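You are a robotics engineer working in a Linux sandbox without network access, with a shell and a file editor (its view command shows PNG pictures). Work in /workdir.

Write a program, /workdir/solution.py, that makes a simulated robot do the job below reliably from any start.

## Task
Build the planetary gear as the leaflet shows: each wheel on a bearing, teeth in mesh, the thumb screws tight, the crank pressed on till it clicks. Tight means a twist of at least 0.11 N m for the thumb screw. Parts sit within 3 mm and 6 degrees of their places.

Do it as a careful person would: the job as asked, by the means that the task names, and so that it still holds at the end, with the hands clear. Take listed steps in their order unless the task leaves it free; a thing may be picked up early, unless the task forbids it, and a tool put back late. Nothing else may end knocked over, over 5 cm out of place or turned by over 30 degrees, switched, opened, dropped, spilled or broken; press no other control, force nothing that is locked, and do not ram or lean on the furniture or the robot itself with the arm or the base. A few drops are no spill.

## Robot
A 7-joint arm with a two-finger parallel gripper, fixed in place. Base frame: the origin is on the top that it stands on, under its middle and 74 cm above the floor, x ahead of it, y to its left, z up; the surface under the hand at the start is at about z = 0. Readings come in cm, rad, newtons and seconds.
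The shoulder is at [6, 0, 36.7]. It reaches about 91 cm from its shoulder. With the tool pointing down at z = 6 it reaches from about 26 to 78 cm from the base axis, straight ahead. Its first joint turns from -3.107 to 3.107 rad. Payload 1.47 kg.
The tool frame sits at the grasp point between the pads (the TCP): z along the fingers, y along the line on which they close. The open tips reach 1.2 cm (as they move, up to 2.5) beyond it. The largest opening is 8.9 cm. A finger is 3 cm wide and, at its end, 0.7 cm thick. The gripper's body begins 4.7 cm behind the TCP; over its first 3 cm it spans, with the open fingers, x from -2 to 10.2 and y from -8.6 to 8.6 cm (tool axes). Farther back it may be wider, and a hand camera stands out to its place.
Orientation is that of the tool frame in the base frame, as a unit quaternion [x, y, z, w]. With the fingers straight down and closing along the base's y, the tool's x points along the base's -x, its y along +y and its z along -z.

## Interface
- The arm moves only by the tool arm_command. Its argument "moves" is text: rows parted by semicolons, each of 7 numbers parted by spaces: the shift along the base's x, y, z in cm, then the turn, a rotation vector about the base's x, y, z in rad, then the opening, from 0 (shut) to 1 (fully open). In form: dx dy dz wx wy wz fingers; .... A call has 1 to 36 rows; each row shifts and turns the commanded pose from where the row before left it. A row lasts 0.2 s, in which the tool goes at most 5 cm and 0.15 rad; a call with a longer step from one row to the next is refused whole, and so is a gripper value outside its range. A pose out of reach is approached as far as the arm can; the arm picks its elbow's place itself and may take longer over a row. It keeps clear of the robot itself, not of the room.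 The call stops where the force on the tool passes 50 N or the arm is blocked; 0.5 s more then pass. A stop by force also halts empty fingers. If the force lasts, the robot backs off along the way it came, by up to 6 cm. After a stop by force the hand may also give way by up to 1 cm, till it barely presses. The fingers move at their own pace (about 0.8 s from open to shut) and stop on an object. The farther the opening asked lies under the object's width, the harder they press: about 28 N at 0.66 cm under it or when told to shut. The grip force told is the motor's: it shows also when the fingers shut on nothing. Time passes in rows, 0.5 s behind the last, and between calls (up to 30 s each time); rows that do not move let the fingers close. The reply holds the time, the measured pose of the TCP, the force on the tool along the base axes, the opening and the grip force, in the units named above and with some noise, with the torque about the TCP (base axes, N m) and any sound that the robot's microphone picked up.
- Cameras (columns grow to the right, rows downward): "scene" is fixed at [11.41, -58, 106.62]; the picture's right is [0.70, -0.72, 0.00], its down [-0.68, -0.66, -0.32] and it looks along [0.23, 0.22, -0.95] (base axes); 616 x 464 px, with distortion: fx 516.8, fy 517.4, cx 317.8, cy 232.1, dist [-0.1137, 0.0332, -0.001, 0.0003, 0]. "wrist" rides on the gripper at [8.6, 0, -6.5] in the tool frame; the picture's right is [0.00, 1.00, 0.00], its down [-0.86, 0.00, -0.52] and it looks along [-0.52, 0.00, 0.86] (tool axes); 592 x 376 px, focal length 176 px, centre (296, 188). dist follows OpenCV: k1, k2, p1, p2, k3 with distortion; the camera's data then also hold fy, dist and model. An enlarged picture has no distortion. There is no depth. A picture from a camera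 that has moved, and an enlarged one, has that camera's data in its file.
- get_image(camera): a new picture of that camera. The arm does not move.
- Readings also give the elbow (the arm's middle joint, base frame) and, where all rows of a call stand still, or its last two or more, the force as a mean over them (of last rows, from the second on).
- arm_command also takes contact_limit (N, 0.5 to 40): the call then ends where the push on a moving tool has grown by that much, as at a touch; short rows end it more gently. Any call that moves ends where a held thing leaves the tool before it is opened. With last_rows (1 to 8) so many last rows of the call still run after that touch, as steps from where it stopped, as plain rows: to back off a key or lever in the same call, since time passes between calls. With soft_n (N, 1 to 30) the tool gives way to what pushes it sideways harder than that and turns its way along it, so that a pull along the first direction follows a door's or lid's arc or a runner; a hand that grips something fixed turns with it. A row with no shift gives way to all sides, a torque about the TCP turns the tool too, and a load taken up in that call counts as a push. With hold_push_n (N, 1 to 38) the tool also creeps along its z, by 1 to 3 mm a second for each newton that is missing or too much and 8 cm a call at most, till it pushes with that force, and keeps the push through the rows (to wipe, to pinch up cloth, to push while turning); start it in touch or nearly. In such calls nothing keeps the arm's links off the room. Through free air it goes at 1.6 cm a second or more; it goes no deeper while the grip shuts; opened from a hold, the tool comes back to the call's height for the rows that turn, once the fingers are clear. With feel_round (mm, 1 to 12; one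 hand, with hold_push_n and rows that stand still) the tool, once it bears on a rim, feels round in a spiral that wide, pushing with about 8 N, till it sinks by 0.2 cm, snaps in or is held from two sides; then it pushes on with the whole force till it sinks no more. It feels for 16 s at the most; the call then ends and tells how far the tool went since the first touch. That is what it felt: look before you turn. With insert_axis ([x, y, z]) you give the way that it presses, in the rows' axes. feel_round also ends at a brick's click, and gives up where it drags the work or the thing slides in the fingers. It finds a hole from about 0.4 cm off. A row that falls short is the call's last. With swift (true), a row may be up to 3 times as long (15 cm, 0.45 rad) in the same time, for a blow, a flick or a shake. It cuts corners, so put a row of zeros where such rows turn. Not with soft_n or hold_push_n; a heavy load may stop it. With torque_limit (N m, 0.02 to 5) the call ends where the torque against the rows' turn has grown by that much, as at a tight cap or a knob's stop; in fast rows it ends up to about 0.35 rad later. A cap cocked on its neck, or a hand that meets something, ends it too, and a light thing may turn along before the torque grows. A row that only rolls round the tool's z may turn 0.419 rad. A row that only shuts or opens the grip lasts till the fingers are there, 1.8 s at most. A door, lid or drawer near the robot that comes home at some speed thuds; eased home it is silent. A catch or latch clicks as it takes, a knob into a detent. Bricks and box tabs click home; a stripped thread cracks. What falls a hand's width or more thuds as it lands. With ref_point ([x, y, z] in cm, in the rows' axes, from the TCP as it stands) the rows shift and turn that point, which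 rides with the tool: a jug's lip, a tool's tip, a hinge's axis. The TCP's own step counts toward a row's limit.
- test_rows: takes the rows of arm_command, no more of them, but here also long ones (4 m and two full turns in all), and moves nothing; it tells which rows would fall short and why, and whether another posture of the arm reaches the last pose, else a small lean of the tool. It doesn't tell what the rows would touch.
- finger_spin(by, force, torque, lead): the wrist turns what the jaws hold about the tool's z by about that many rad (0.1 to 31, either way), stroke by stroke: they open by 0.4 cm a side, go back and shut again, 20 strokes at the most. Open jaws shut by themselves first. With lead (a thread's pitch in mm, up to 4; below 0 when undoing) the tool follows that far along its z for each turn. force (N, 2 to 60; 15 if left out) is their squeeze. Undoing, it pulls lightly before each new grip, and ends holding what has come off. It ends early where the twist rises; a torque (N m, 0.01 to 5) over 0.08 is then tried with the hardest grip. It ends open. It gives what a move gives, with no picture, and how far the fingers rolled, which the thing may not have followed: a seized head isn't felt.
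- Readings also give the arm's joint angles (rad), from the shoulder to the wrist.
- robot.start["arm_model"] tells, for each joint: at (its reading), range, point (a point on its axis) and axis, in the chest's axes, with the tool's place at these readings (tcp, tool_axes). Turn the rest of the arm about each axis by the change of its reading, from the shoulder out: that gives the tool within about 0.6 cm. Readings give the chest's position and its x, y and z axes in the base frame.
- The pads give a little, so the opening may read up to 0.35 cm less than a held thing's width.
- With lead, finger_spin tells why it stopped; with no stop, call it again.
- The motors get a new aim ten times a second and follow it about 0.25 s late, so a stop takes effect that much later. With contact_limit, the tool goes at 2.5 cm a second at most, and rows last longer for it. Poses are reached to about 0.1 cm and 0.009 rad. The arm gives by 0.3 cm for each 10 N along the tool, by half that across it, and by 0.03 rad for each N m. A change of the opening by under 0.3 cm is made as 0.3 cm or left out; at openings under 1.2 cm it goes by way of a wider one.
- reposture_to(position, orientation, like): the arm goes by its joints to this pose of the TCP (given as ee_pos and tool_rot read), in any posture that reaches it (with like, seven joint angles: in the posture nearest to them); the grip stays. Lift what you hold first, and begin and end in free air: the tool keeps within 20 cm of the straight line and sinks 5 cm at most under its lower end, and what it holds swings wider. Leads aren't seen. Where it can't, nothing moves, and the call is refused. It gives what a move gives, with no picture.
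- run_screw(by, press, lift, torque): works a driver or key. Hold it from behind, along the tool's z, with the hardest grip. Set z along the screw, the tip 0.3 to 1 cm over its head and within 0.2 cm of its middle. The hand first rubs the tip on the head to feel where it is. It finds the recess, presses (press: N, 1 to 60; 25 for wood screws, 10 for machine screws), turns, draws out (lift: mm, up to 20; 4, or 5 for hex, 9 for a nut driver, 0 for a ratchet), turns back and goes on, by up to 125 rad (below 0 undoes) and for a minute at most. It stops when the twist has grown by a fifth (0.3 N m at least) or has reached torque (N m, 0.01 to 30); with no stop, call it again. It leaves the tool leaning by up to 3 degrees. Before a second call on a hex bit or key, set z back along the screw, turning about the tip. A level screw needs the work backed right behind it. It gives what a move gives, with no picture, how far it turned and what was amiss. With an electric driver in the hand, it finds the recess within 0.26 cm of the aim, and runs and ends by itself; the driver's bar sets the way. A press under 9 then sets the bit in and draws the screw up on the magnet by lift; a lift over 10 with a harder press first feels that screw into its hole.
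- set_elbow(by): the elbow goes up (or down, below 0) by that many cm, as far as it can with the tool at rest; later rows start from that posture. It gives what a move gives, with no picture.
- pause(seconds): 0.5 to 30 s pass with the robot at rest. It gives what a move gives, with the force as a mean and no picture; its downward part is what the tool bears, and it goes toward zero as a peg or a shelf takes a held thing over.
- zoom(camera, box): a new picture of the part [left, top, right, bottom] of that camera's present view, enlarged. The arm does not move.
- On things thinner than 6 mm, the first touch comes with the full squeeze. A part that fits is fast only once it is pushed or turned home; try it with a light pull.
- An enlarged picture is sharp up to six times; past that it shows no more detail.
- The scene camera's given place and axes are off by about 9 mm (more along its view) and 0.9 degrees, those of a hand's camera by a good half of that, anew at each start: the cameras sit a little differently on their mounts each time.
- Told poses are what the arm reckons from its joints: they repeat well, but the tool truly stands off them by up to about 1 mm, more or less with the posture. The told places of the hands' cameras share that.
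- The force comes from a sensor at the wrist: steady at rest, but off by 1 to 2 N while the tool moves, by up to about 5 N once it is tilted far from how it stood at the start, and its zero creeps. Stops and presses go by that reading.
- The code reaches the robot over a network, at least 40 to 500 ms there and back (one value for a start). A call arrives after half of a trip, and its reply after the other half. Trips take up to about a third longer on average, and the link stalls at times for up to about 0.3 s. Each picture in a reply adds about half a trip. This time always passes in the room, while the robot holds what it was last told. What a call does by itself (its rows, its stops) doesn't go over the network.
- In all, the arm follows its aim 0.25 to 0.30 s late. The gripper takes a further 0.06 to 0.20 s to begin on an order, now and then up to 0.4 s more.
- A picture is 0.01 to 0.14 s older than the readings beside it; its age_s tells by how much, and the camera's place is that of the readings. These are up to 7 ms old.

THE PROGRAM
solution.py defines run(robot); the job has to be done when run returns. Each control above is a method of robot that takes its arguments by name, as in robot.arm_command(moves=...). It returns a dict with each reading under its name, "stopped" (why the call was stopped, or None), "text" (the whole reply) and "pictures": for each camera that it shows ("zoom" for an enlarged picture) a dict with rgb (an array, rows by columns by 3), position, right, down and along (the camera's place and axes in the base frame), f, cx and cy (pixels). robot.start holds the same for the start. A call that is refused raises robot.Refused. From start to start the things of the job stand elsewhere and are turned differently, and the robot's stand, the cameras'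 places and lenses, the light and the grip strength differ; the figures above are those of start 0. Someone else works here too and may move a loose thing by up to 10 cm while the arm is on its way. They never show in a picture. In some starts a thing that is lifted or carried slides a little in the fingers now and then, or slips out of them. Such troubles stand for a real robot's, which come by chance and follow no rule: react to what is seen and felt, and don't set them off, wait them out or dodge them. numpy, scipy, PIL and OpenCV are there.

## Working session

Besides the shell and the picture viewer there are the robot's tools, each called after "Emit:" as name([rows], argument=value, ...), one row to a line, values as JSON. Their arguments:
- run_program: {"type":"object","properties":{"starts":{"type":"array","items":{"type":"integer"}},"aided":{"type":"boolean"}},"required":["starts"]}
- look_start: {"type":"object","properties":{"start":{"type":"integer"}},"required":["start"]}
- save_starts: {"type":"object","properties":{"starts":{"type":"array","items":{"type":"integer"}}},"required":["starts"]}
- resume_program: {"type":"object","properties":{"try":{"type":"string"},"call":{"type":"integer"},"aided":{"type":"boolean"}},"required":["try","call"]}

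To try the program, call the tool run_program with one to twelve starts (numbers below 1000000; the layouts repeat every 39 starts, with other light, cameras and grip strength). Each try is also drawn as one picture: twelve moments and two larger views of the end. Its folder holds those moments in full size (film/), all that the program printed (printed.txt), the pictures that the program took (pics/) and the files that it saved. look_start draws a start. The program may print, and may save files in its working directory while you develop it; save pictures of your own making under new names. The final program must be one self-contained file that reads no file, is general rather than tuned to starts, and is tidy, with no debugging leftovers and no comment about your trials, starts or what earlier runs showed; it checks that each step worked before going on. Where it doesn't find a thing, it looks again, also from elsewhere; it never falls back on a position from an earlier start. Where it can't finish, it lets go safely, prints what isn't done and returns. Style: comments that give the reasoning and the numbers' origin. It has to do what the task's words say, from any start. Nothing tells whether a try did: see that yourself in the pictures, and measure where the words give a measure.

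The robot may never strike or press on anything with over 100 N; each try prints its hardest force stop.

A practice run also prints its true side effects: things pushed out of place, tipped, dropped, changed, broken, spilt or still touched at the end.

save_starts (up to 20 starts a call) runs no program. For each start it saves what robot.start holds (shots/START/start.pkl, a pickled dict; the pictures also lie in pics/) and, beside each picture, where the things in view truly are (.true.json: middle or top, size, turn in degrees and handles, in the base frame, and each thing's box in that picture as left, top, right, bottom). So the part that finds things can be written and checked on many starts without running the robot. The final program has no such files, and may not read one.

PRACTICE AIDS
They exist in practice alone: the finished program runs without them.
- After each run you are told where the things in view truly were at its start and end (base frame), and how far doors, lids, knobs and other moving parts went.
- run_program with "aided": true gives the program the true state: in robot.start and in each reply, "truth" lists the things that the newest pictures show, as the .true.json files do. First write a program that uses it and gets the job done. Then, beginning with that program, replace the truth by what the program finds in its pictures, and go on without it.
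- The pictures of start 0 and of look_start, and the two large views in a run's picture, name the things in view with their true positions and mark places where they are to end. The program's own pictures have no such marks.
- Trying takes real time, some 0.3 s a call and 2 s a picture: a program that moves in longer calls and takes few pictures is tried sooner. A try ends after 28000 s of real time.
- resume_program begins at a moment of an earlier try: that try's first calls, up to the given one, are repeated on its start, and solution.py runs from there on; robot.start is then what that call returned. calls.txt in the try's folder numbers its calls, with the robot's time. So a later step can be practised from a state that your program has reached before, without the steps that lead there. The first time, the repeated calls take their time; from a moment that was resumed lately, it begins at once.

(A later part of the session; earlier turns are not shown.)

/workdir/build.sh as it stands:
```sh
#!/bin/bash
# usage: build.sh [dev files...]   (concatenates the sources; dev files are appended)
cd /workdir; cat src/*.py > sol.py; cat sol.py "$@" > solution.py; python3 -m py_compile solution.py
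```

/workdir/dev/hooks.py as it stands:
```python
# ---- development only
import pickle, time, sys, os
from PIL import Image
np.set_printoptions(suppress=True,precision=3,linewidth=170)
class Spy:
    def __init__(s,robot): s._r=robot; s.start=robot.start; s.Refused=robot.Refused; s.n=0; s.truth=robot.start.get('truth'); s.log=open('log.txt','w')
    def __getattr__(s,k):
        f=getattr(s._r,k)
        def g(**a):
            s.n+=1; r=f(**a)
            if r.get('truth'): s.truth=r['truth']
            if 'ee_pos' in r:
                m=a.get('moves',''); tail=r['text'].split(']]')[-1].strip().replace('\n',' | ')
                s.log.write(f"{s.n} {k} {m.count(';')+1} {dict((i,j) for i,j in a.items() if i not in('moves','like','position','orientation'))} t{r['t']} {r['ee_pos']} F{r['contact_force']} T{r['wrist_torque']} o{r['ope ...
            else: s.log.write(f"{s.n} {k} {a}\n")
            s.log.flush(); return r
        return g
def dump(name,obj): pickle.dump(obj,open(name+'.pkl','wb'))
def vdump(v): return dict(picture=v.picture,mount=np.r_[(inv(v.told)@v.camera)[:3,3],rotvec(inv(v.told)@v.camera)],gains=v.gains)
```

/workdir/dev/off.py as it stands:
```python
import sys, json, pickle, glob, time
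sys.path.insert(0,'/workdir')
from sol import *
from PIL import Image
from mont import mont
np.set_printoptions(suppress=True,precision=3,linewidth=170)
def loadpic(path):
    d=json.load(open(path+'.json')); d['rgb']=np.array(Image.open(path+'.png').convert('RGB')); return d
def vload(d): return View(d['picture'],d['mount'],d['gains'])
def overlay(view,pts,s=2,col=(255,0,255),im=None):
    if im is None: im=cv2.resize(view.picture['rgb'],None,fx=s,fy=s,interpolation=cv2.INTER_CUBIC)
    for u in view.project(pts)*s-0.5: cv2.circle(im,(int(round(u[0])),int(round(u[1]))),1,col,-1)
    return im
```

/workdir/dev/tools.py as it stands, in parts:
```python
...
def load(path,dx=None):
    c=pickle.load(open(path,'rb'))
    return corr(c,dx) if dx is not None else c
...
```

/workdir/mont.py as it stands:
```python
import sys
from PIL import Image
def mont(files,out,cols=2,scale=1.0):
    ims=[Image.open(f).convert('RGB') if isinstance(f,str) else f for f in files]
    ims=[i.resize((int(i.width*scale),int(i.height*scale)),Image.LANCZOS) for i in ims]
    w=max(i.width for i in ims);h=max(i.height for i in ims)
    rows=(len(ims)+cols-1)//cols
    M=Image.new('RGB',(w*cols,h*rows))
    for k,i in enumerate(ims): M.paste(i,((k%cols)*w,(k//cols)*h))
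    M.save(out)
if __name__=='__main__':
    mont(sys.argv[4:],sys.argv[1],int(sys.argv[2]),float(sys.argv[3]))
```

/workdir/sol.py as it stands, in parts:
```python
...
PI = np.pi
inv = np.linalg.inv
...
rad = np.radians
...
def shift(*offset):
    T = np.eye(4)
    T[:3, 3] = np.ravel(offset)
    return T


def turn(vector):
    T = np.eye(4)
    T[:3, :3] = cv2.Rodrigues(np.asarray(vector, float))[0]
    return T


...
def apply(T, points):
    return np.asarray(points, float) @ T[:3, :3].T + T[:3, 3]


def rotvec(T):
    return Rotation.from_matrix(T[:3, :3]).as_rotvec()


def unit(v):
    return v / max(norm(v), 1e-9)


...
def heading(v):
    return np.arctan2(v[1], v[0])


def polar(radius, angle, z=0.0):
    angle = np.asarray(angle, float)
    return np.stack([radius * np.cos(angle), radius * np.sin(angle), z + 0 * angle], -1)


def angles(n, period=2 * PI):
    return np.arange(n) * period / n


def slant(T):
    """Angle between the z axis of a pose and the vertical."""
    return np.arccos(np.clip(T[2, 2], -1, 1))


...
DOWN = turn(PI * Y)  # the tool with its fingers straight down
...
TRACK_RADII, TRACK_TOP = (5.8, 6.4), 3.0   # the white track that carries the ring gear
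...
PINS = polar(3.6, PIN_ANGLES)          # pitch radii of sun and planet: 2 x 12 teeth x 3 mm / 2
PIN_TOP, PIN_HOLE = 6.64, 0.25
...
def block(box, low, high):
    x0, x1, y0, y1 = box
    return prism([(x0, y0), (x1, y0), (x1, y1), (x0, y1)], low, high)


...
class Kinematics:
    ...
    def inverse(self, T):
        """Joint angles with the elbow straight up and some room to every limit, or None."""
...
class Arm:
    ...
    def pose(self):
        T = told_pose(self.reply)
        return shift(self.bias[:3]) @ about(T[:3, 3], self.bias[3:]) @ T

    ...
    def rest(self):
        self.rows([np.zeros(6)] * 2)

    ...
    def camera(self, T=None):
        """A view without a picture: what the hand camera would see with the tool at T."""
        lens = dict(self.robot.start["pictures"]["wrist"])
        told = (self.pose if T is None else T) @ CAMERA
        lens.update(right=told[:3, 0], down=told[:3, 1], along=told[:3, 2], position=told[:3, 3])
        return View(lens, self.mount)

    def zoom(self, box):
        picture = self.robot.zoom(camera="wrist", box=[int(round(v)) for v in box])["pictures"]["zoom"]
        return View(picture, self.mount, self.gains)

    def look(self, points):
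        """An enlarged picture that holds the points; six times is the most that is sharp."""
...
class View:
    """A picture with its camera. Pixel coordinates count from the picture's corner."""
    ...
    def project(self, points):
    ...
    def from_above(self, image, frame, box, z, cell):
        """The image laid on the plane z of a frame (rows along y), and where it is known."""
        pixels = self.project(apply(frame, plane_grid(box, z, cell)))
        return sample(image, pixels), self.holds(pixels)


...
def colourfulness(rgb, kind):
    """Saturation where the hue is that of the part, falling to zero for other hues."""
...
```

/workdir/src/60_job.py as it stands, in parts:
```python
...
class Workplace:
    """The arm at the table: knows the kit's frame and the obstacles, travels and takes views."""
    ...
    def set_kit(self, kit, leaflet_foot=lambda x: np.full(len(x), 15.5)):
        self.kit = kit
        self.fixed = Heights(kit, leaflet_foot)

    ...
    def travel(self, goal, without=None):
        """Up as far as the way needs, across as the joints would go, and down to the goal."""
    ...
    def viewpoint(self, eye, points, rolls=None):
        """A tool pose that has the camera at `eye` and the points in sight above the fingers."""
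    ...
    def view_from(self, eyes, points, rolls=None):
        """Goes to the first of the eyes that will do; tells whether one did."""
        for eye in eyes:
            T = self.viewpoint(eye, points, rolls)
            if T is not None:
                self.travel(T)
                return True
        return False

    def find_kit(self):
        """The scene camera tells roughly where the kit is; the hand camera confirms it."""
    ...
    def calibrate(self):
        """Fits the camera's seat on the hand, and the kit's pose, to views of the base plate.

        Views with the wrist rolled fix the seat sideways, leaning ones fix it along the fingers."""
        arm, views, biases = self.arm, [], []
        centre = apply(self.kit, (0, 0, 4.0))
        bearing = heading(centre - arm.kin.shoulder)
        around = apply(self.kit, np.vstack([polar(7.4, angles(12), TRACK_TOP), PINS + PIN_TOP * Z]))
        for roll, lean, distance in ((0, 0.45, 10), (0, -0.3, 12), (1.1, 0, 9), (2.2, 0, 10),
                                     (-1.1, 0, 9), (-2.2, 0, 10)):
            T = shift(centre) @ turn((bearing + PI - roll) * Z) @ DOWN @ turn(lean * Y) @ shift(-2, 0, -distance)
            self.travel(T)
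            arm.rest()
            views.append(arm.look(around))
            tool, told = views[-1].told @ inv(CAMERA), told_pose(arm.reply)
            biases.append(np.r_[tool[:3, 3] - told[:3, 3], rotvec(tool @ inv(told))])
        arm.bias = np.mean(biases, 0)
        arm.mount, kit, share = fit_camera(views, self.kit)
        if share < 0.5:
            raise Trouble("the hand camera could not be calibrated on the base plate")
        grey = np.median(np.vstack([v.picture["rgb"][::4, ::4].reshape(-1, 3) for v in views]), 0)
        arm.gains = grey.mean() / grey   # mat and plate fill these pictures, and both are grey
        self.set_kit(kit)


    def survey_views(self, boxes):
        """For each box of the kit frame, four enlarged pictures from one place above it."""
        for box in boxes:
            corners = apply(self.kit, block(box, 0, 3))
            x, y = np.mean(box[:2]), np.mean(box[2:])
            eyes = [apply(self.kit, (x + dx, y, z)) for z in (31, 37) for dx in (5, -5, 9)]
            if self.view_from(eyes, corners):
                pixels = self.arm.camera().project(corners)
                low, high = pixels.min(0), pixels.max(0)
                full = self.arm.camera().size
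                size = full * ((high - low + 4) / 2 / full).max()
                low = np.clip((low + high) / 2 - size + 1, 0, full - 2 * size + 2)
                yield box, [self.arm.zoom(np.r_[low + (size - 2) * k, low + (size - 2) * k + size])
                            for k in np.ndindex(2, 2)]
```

View /workdir/v/a.png

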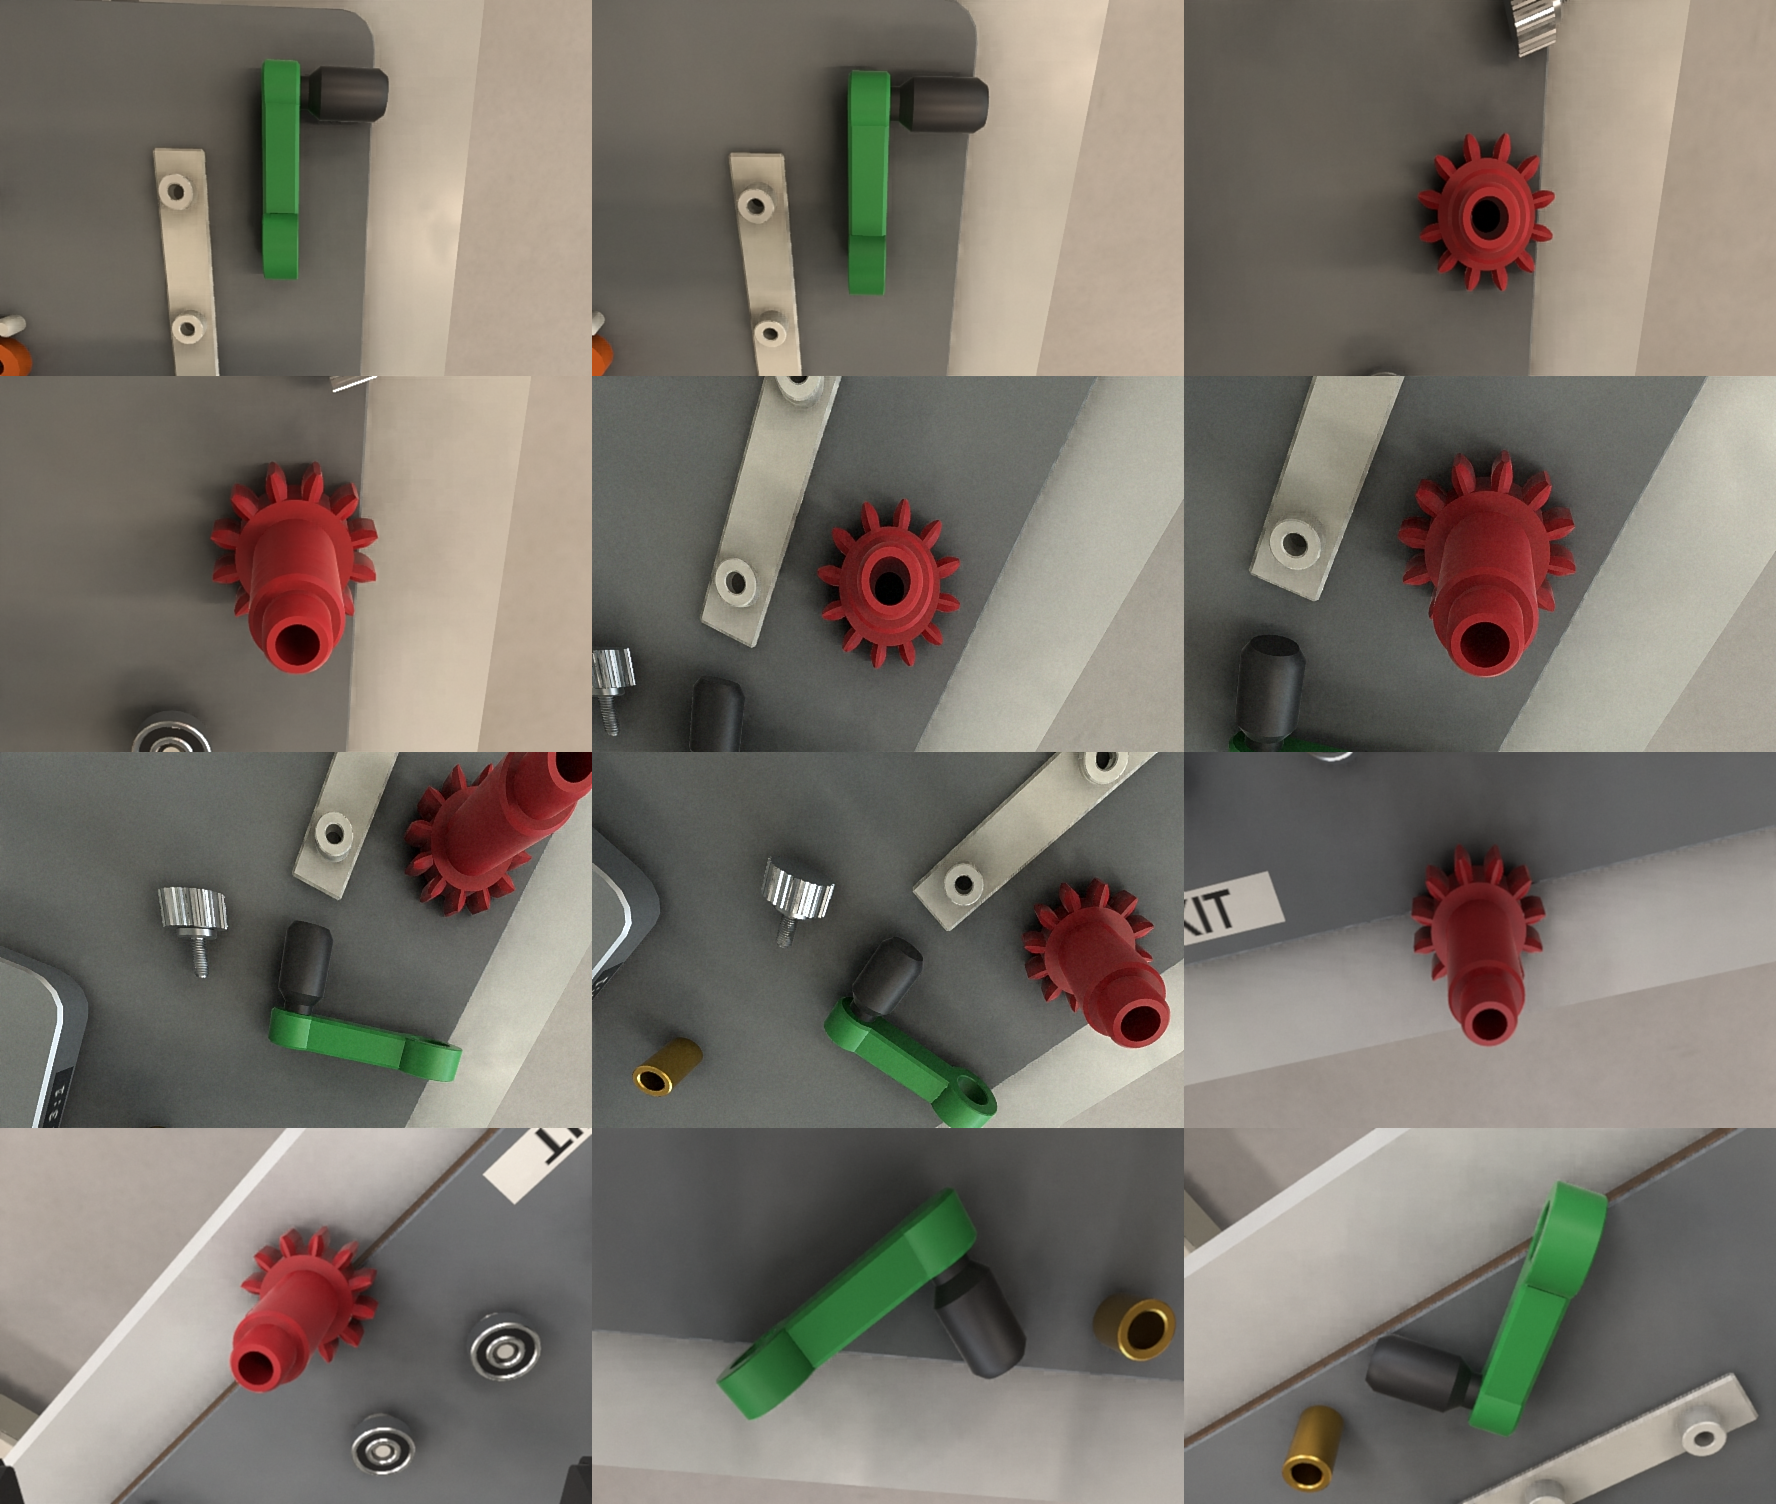

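```bash
cd /workdir && python3 - <<'E'
import re
s=open('src/60_job.py').read()
a=s.index("        Views with the wrist rolled fix"); b=s.index("            self.travel(T)\n            arm.rest()")
s=s[:a]+'''        Views with the wrist rolled fix the seat sideways, leaning ones fix it along the fingers,
        and views with the plate off to one side tell the camera's roll from the kit's."""
        arm, views, biases = self.arm, [], []
        centre = apply(self.kit, (0, 0, 4.0))
        bearing = heading(centre - arm.kin.shoulder)
        around = apply(self.kit, np.vstack([polar(7.4, angles(12), TRACK_TOP), PINS + PIN_TOP * Z]))
        for roll, lean, aside, distance in ((0, 0.45, 0, 10), (0, 0, 7, 10), (0, 0, -7, 10), (0, -0.3, 0, 12),
                                            (1.1, 0, 5, 9), (2.2, 0, -3, 10), (-1.1, 0, -5, 9), (-2.2, 0, 3, 10)):
            T = (shift(centre) @ turn((bearing + PI - roll) * Z) @ DOWN @ turn(lean * Y)
                 @ shift(-1, aside, -distance))
'''+s[b:]
a=s.index("\n    def survey_views")
s=s[:a]+'''    def survey_views(self, box):
        """Four enlarged pictures of a box of the kit frame from one place above it."""
        corners = apply(self.kit, block(box, 0, 3))
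        x, y = np.mean(box[:2]), np.mean(box[2:])
        eyes = [apply(self.kit, (x + dx, y, z)) for z in (30, 34, 40) for dx in (3, 6, 0, 9, -6)]
        if not self.view_from(eyes, corners):
            return []
        wide = self.arm.camera()
        pixels = wide.project(corners)
        low, high = pixels.min(0), pixels.max(0)
        size = wide.size * ((high - low + 4) / 2 / wide.size).max()
        low = np.clip((low + high) / 2 - size + 1, 0, wide.size - 2 * size + 2)
        return [self.arm.zoom(np.r_[low + (size - 2) * k, low + (size - 2) * k + size]) for k in np.ndindex(2, 2)]
'''
open('src/60_job.py','w').write(s)
E
./build.sh && cat >> dev/off.py <<'E'
def truth0(s): return json.load(open(f'/workdir/shots/{s}/pics/000_scene.true.json'))['things']
def kit0(s):
    b=[t for t in truth0(s) if t['name']=='skate bearing']; yaw=rad(b[0]['yaw'])
    c=np.mean([t['centre'] for t in b],0); c[2]=0
    return shift(c)@turn(yaw*Z)@shift(19.25,15,0)
class Dummy:
    def __init__(s,n): s.start=pickle.load(open(f'/workdir/shots/{n}/start.pkl','rb'))
E
python3 - <<'E'
import sys; sys.path.insert(0,'/workdir/dev')
from off import *
for s in range(20):
    w=Workplace(Dummy(s)); w.set_kit(kit0(s)); out=[]
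    for box in [(-37,-10,-25,19),(-14,14,-25,19),(10,42,-25,19)]:
        t=time.time()
        corners = apply(w.kit, block(box, 0, 3)); x, y = np.mean(box[:2]), np.mean(box[2:])
        for z,dx in [(z,dx) for z in (30, 34, 40) for dx in (3, 6, 0, 9, -6)]:
            T=w.viewpoint(apply(w.kit,(x+dx,y,z)),corners)
            if T is not None: out.append((z,dx,round(float(np.degrees(PI-slant(T)))),round(float(w.arm.kin.inverse(T)[6]),1),round(time.time()-t,1))); break
        else: out.append(None)
    print(s,apply(inv(w.kit),w.arm.kin.shoulder)[:2],len([t for t in truth0(s) if t['name']=='skate bearing']),out)
E
```

```text
0 [-44.214  -3.577] 4 [None, (34, 0, 14, 0.0, 0.1), (40, 0, 14, 0.0, 0.1)]
1 [-44.221  -3.57 ] 4 [None, (34, 0, 14, -0.0, 0.1), (40, 0, 14, -0.0, 0.1)]
2 [-44.26    6.418] 4 [(40, 3, 14, 2.8, 0.1), (34, 0, 14, -0.3, 0.1), None]
3 [-42.5    7.21] 4 [(34, 0, 14, 2.8, 0.1), (34, 0, 14, -0.3, 0.1), (40, 0, 14, -0.3, 0.1)]
4 [-44.289   6.418] 4 [(40, 3, 14, 2.8, 0.1), (34, 0, 14, -0.3, 0.1), None]
5 [-44.257   6.45 ] 4 [(40, 3, 14, 2.8, 0.1), (34, 0, 14, -0.3, 0.1), None]
6 [-42.49   2.18] 4 [(34, 3, 14, 3.0, 0.0), (34, 9, 0, 0.0, 0.1), None]
7 [-42.49   2.2 ] 4 [(34, 0, 14, 2.9, 0.0), (34, 9, 0, -0.0, 0.1), None]
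8 [-37.5    2.18] 4 [(34, 0, 14, 2.9, 0.1), (34, 9, 0, 0.0, 0.1), (40, 9, 0, 0.0, 0.1)]
9 [-42.5    7.21] 4 [(34, 0, 14, 2.8, 0.1), (34, 0, 14, -0.3, 0.1), (40, 0, 14, -0.3, 0.1)]
10 [-42.49   7.17] 4 [(34, 0, 14, 2.8, 0.1), (34, 0, 14, -0.3, 0.1), (40, 0, 14, -0.3, 0.1)]
11 [-37.51   2.21] 4 [(34, 0, 14, 2.9, 0.1), (34, 9, 0, 0.0, 0.1), (40, 9, 0, 0.0, 0.1)]
12 [-48.5   6.2] 4 [(34, 0, 14, 2.8, 0.1), (34, 0, 14, -0.3, 0.1), None]
13 [-44.282   6.411] 4 [(40, 3, 14, 2.8, 0.1), (34, 0, 14, -0.3, 0.1), None]
14 [-42.53   7.21] 4 [(34, 0, 14, 2.8, 0.1), (34, 0, 14, -0.3, 0.1), (40, 0, 14, -0.3, 0.1)]
15 [-44.25    6.443] 4 [(40, 3, 14, 2.8, 0.1), (34, 0, 14, -0.3, 0.1), None]
16 [-42.49  -2.79] 4 [(34, 9, 0, 0.0, 0.1), (34, 6, 0, 0.0, 0.0), (34, 9, 0, 0.0, 0.1)]
17 [-44.271   6.436] 4 [(40, 3, 14, 2.8, 0.1), (34, 0, 14, -0.3, 0.1), None]
18 [-44.264   6.443] 4 [(40, 3, 14, 2.8, 0.1), (34, 0, 14, -0.3, 0.1), None]
19 [-44.236  -3.584] 4 [None, (34, 0, 14, -0.0, 0.1), (40, 0, 14, -0.0, 0.1)]
```

```bash
cd /workdir && python3 - <<'E'
s=open('src/60_job.py').read()
a=s.index("\n    def survey_views")
s=s[:a]+'''
    def picture_of(self, points, height):
        """An enlarged picture of the points from about `height` above them, or None."""
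        middle = points.mean(0)
        inward = unit((self.arm.kin.shoulder - middle) * [1, 1, 0])
        eyes = [middle + (height + up) * Z + back * inward
                for up, back in ((0, 0), (0, -4), (0, 4), (5, 0), (5, -7), (5, 7), (10, 0), (5, 14))]
        return self.arm.look(points) if self.view_from(eyes, points) else None

    def picture_beside(self, points):
        """A second picture from 7 cm aside, which gives the depth, or None."""
        eye, (x, y) = self.arm.camera().eye, self.arm.pose[:3, :2].T
        x = unit(x * [1, 1, 0])
        eyes = [eye + 7 * way + up * Z for up in (0, 5) for way in (x, y, -y, -x)]
        return self.arm.look(points) if self.view_from(eyes, points) else None
'''
open('src/60_job.py','w').write(s)
E
cat > dev/e4.py <<'E'
TILES=[(x,x+16,y,y+22) for y,xs in ((-25,(-37,-21,-5,11,27)),(-3,(27,11,-5,-21,-37))) for x in xs]
def run(robot):
    t0=time.time(); truth=robot.start['truth']; robot=Spy(robot); w=Workplace(robot); arm=w.arm
    w.find_kit(); w.calibrate(); print('cal',arm.mount,w.kit[:3,3],np.degrees(rotvec(w.kit)[2]).round(2))
    b=[t for t in truth if t['name']=='skate bearing']; print('bearings',apply(inv(w.kit),[t['centre'] for t in b]).mean(0),time.time()-t0)
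    S=[]
    for box in TILES:
        v=w.picture_of(apply(w.kit,block(box,0,2)),27)
        if v is None: print('no tile',box)
        else: S.append((box,vdump(v)))
    C=[]
    best=(0,)
    for box,d in S:
        v=View(d['picture'],d['mount'],d['gains']); g,_=v.from_above(colourfulness(v.rgb,'crank'),w.kit,box,1.5,0.2); g=cv2.GaussianBlur(g,(0,0),5); g[:,int((33-box[0])/.2) if box[0]>20 else 999:]=0; r,c=np.unravel_index(g.argmax(),g.shape)
        best=max(best,(g.max(),box[0]+c*.2,box[2]+r*.2))
    items=[t for t in truth if t['name']!='skate bearing' and (t['name']!='planet gear' or t['tilt']>3)]+[dict(name='crank',centre=apply(w.kit,(*best[1:],1.6)),size=[11,0,0])]+b[:1]+[t for t in truth if t['name']=='planet gear' and t['tilt']<=3][:1]
    items.sort(key=lambda t:apply(inv(w.kit),t['centre'])[0])
    for t in items:
        c=np.array(t['centre']); r=max(t['size'])/2+0.8; pts=c+np.vstack([polar(r,angles(8)),[[0,0,t['size'][2]/2]]])
        try:
            V=[w.picture_of(pts,max(15,11+1.5*r))]
            if V[0] is None: print('no view',t['name']); continue
            V.append(w.picture_beside(pts))
            C.append((t,[vdump(v) for v in V if v is not None]))
        except Trouble as e: print(e)
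    dump('data',dict(kit=w.kit,survey=S,close=C,truth=truth,start={k:v for k,v in robot.start.items()})); print('done',time.time()-t0)
E
./build.sh dev/hooks.py dev/e4.py && python3 - <<'E'
import sys; sys.path.insert(0,'/workdir/dev')
from off import *
TILES=[(x,x+16,y,y+22) for y,xs in ((-25,(-37,-21,-5,11,27)),(-3,(27,11,-5,-21,-37))) for x in xs]
for s in (0,2,3,6,8,12,16):
    w=Workplace(Dummy(s)); w.set_kit(kit0(s)); out=[]
    def tr(T): out.append((round(float(np.degrees(PI-slant(T)))),round(float(w.arm.kin.inverse(T)[6]),1),round(float(T[2,3]))))
    w.travel=tr; w.arm.look=lambda p:1
    for box in TILES:
        if w.picture_of(apply(w.kit,block(box,0,2)),27) is None: out.append(None)
    print(s,out)
E
```

```text
0 [(14, 2.6, 20), (14, 2.6, 20), (14, 2.6, 20), (14, 0.6, 20), (14, 0.6, 20), (14, 0.6, 20), (14, 0.6, 20), (14, 0.7, 20), (14, -2.6, 20), (14, 2.6, 20)]
2 [(14, 2.4, 20), (14, 2.6, 20), (14, 2.6, 20), (14, 0.0, 20), (14, 0.3, 20), (14, 0.6, 20), (14, 0.6, 20), (14, 2.8, 20), (14, 2.8, 20), (14, 2.9, 20)]
3 [(14, 2.3, 21), (14, 2.4, 20), (14, 2.6, 20), (14, 0.0, 20), (14, 0.3, 20), (14, -0.6, 20), (14, -0.6, 20), (14, -2.8, 20), (14, -2.8, 20), (14, -2.9, 20)]
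6 [(14, 2.4, 20), (14, 2.6, 20), (14, 2.6, 20), (14, 0.3, 20), (14, 0.3, 20), (14, -0.6, 20), (14, -0.6, 20), (14, -2.8, 20), (14, -3.0, 20), (14, -2.8, 20)]
8 [(14, 2.2, 21), (14, 2.6, 20), (14, 2.6, 20), (14, 2.6, 20), (14, 0.3, 20), (14, -0.6, 20), (14, -2.8, 20), (14, -2.8, 20), (14, -3.0, 20), (14, -2.7, 20)]
12 [(14, -2.5, 20), (14, -1.0, 20), (14, -0.9, 20), (14, -0.6, 20), (14, -0.3, 20), (14, -0.6, 20), (14, -0.6, 20), (14, -0.7, 20), (14, -2.8, 20), (14, -2.8, 20)]
16 [(14, 2.5, 20), (14, 2.6, 20), (14, 2.6, 20), (14, 0.6, 20), (14, 0.6, 20), (14, -0.6, 20), (14, -0.6, 20), (14, -2.9, 20), (14, -2.8, 20), (14, -2.6, 20)]
```

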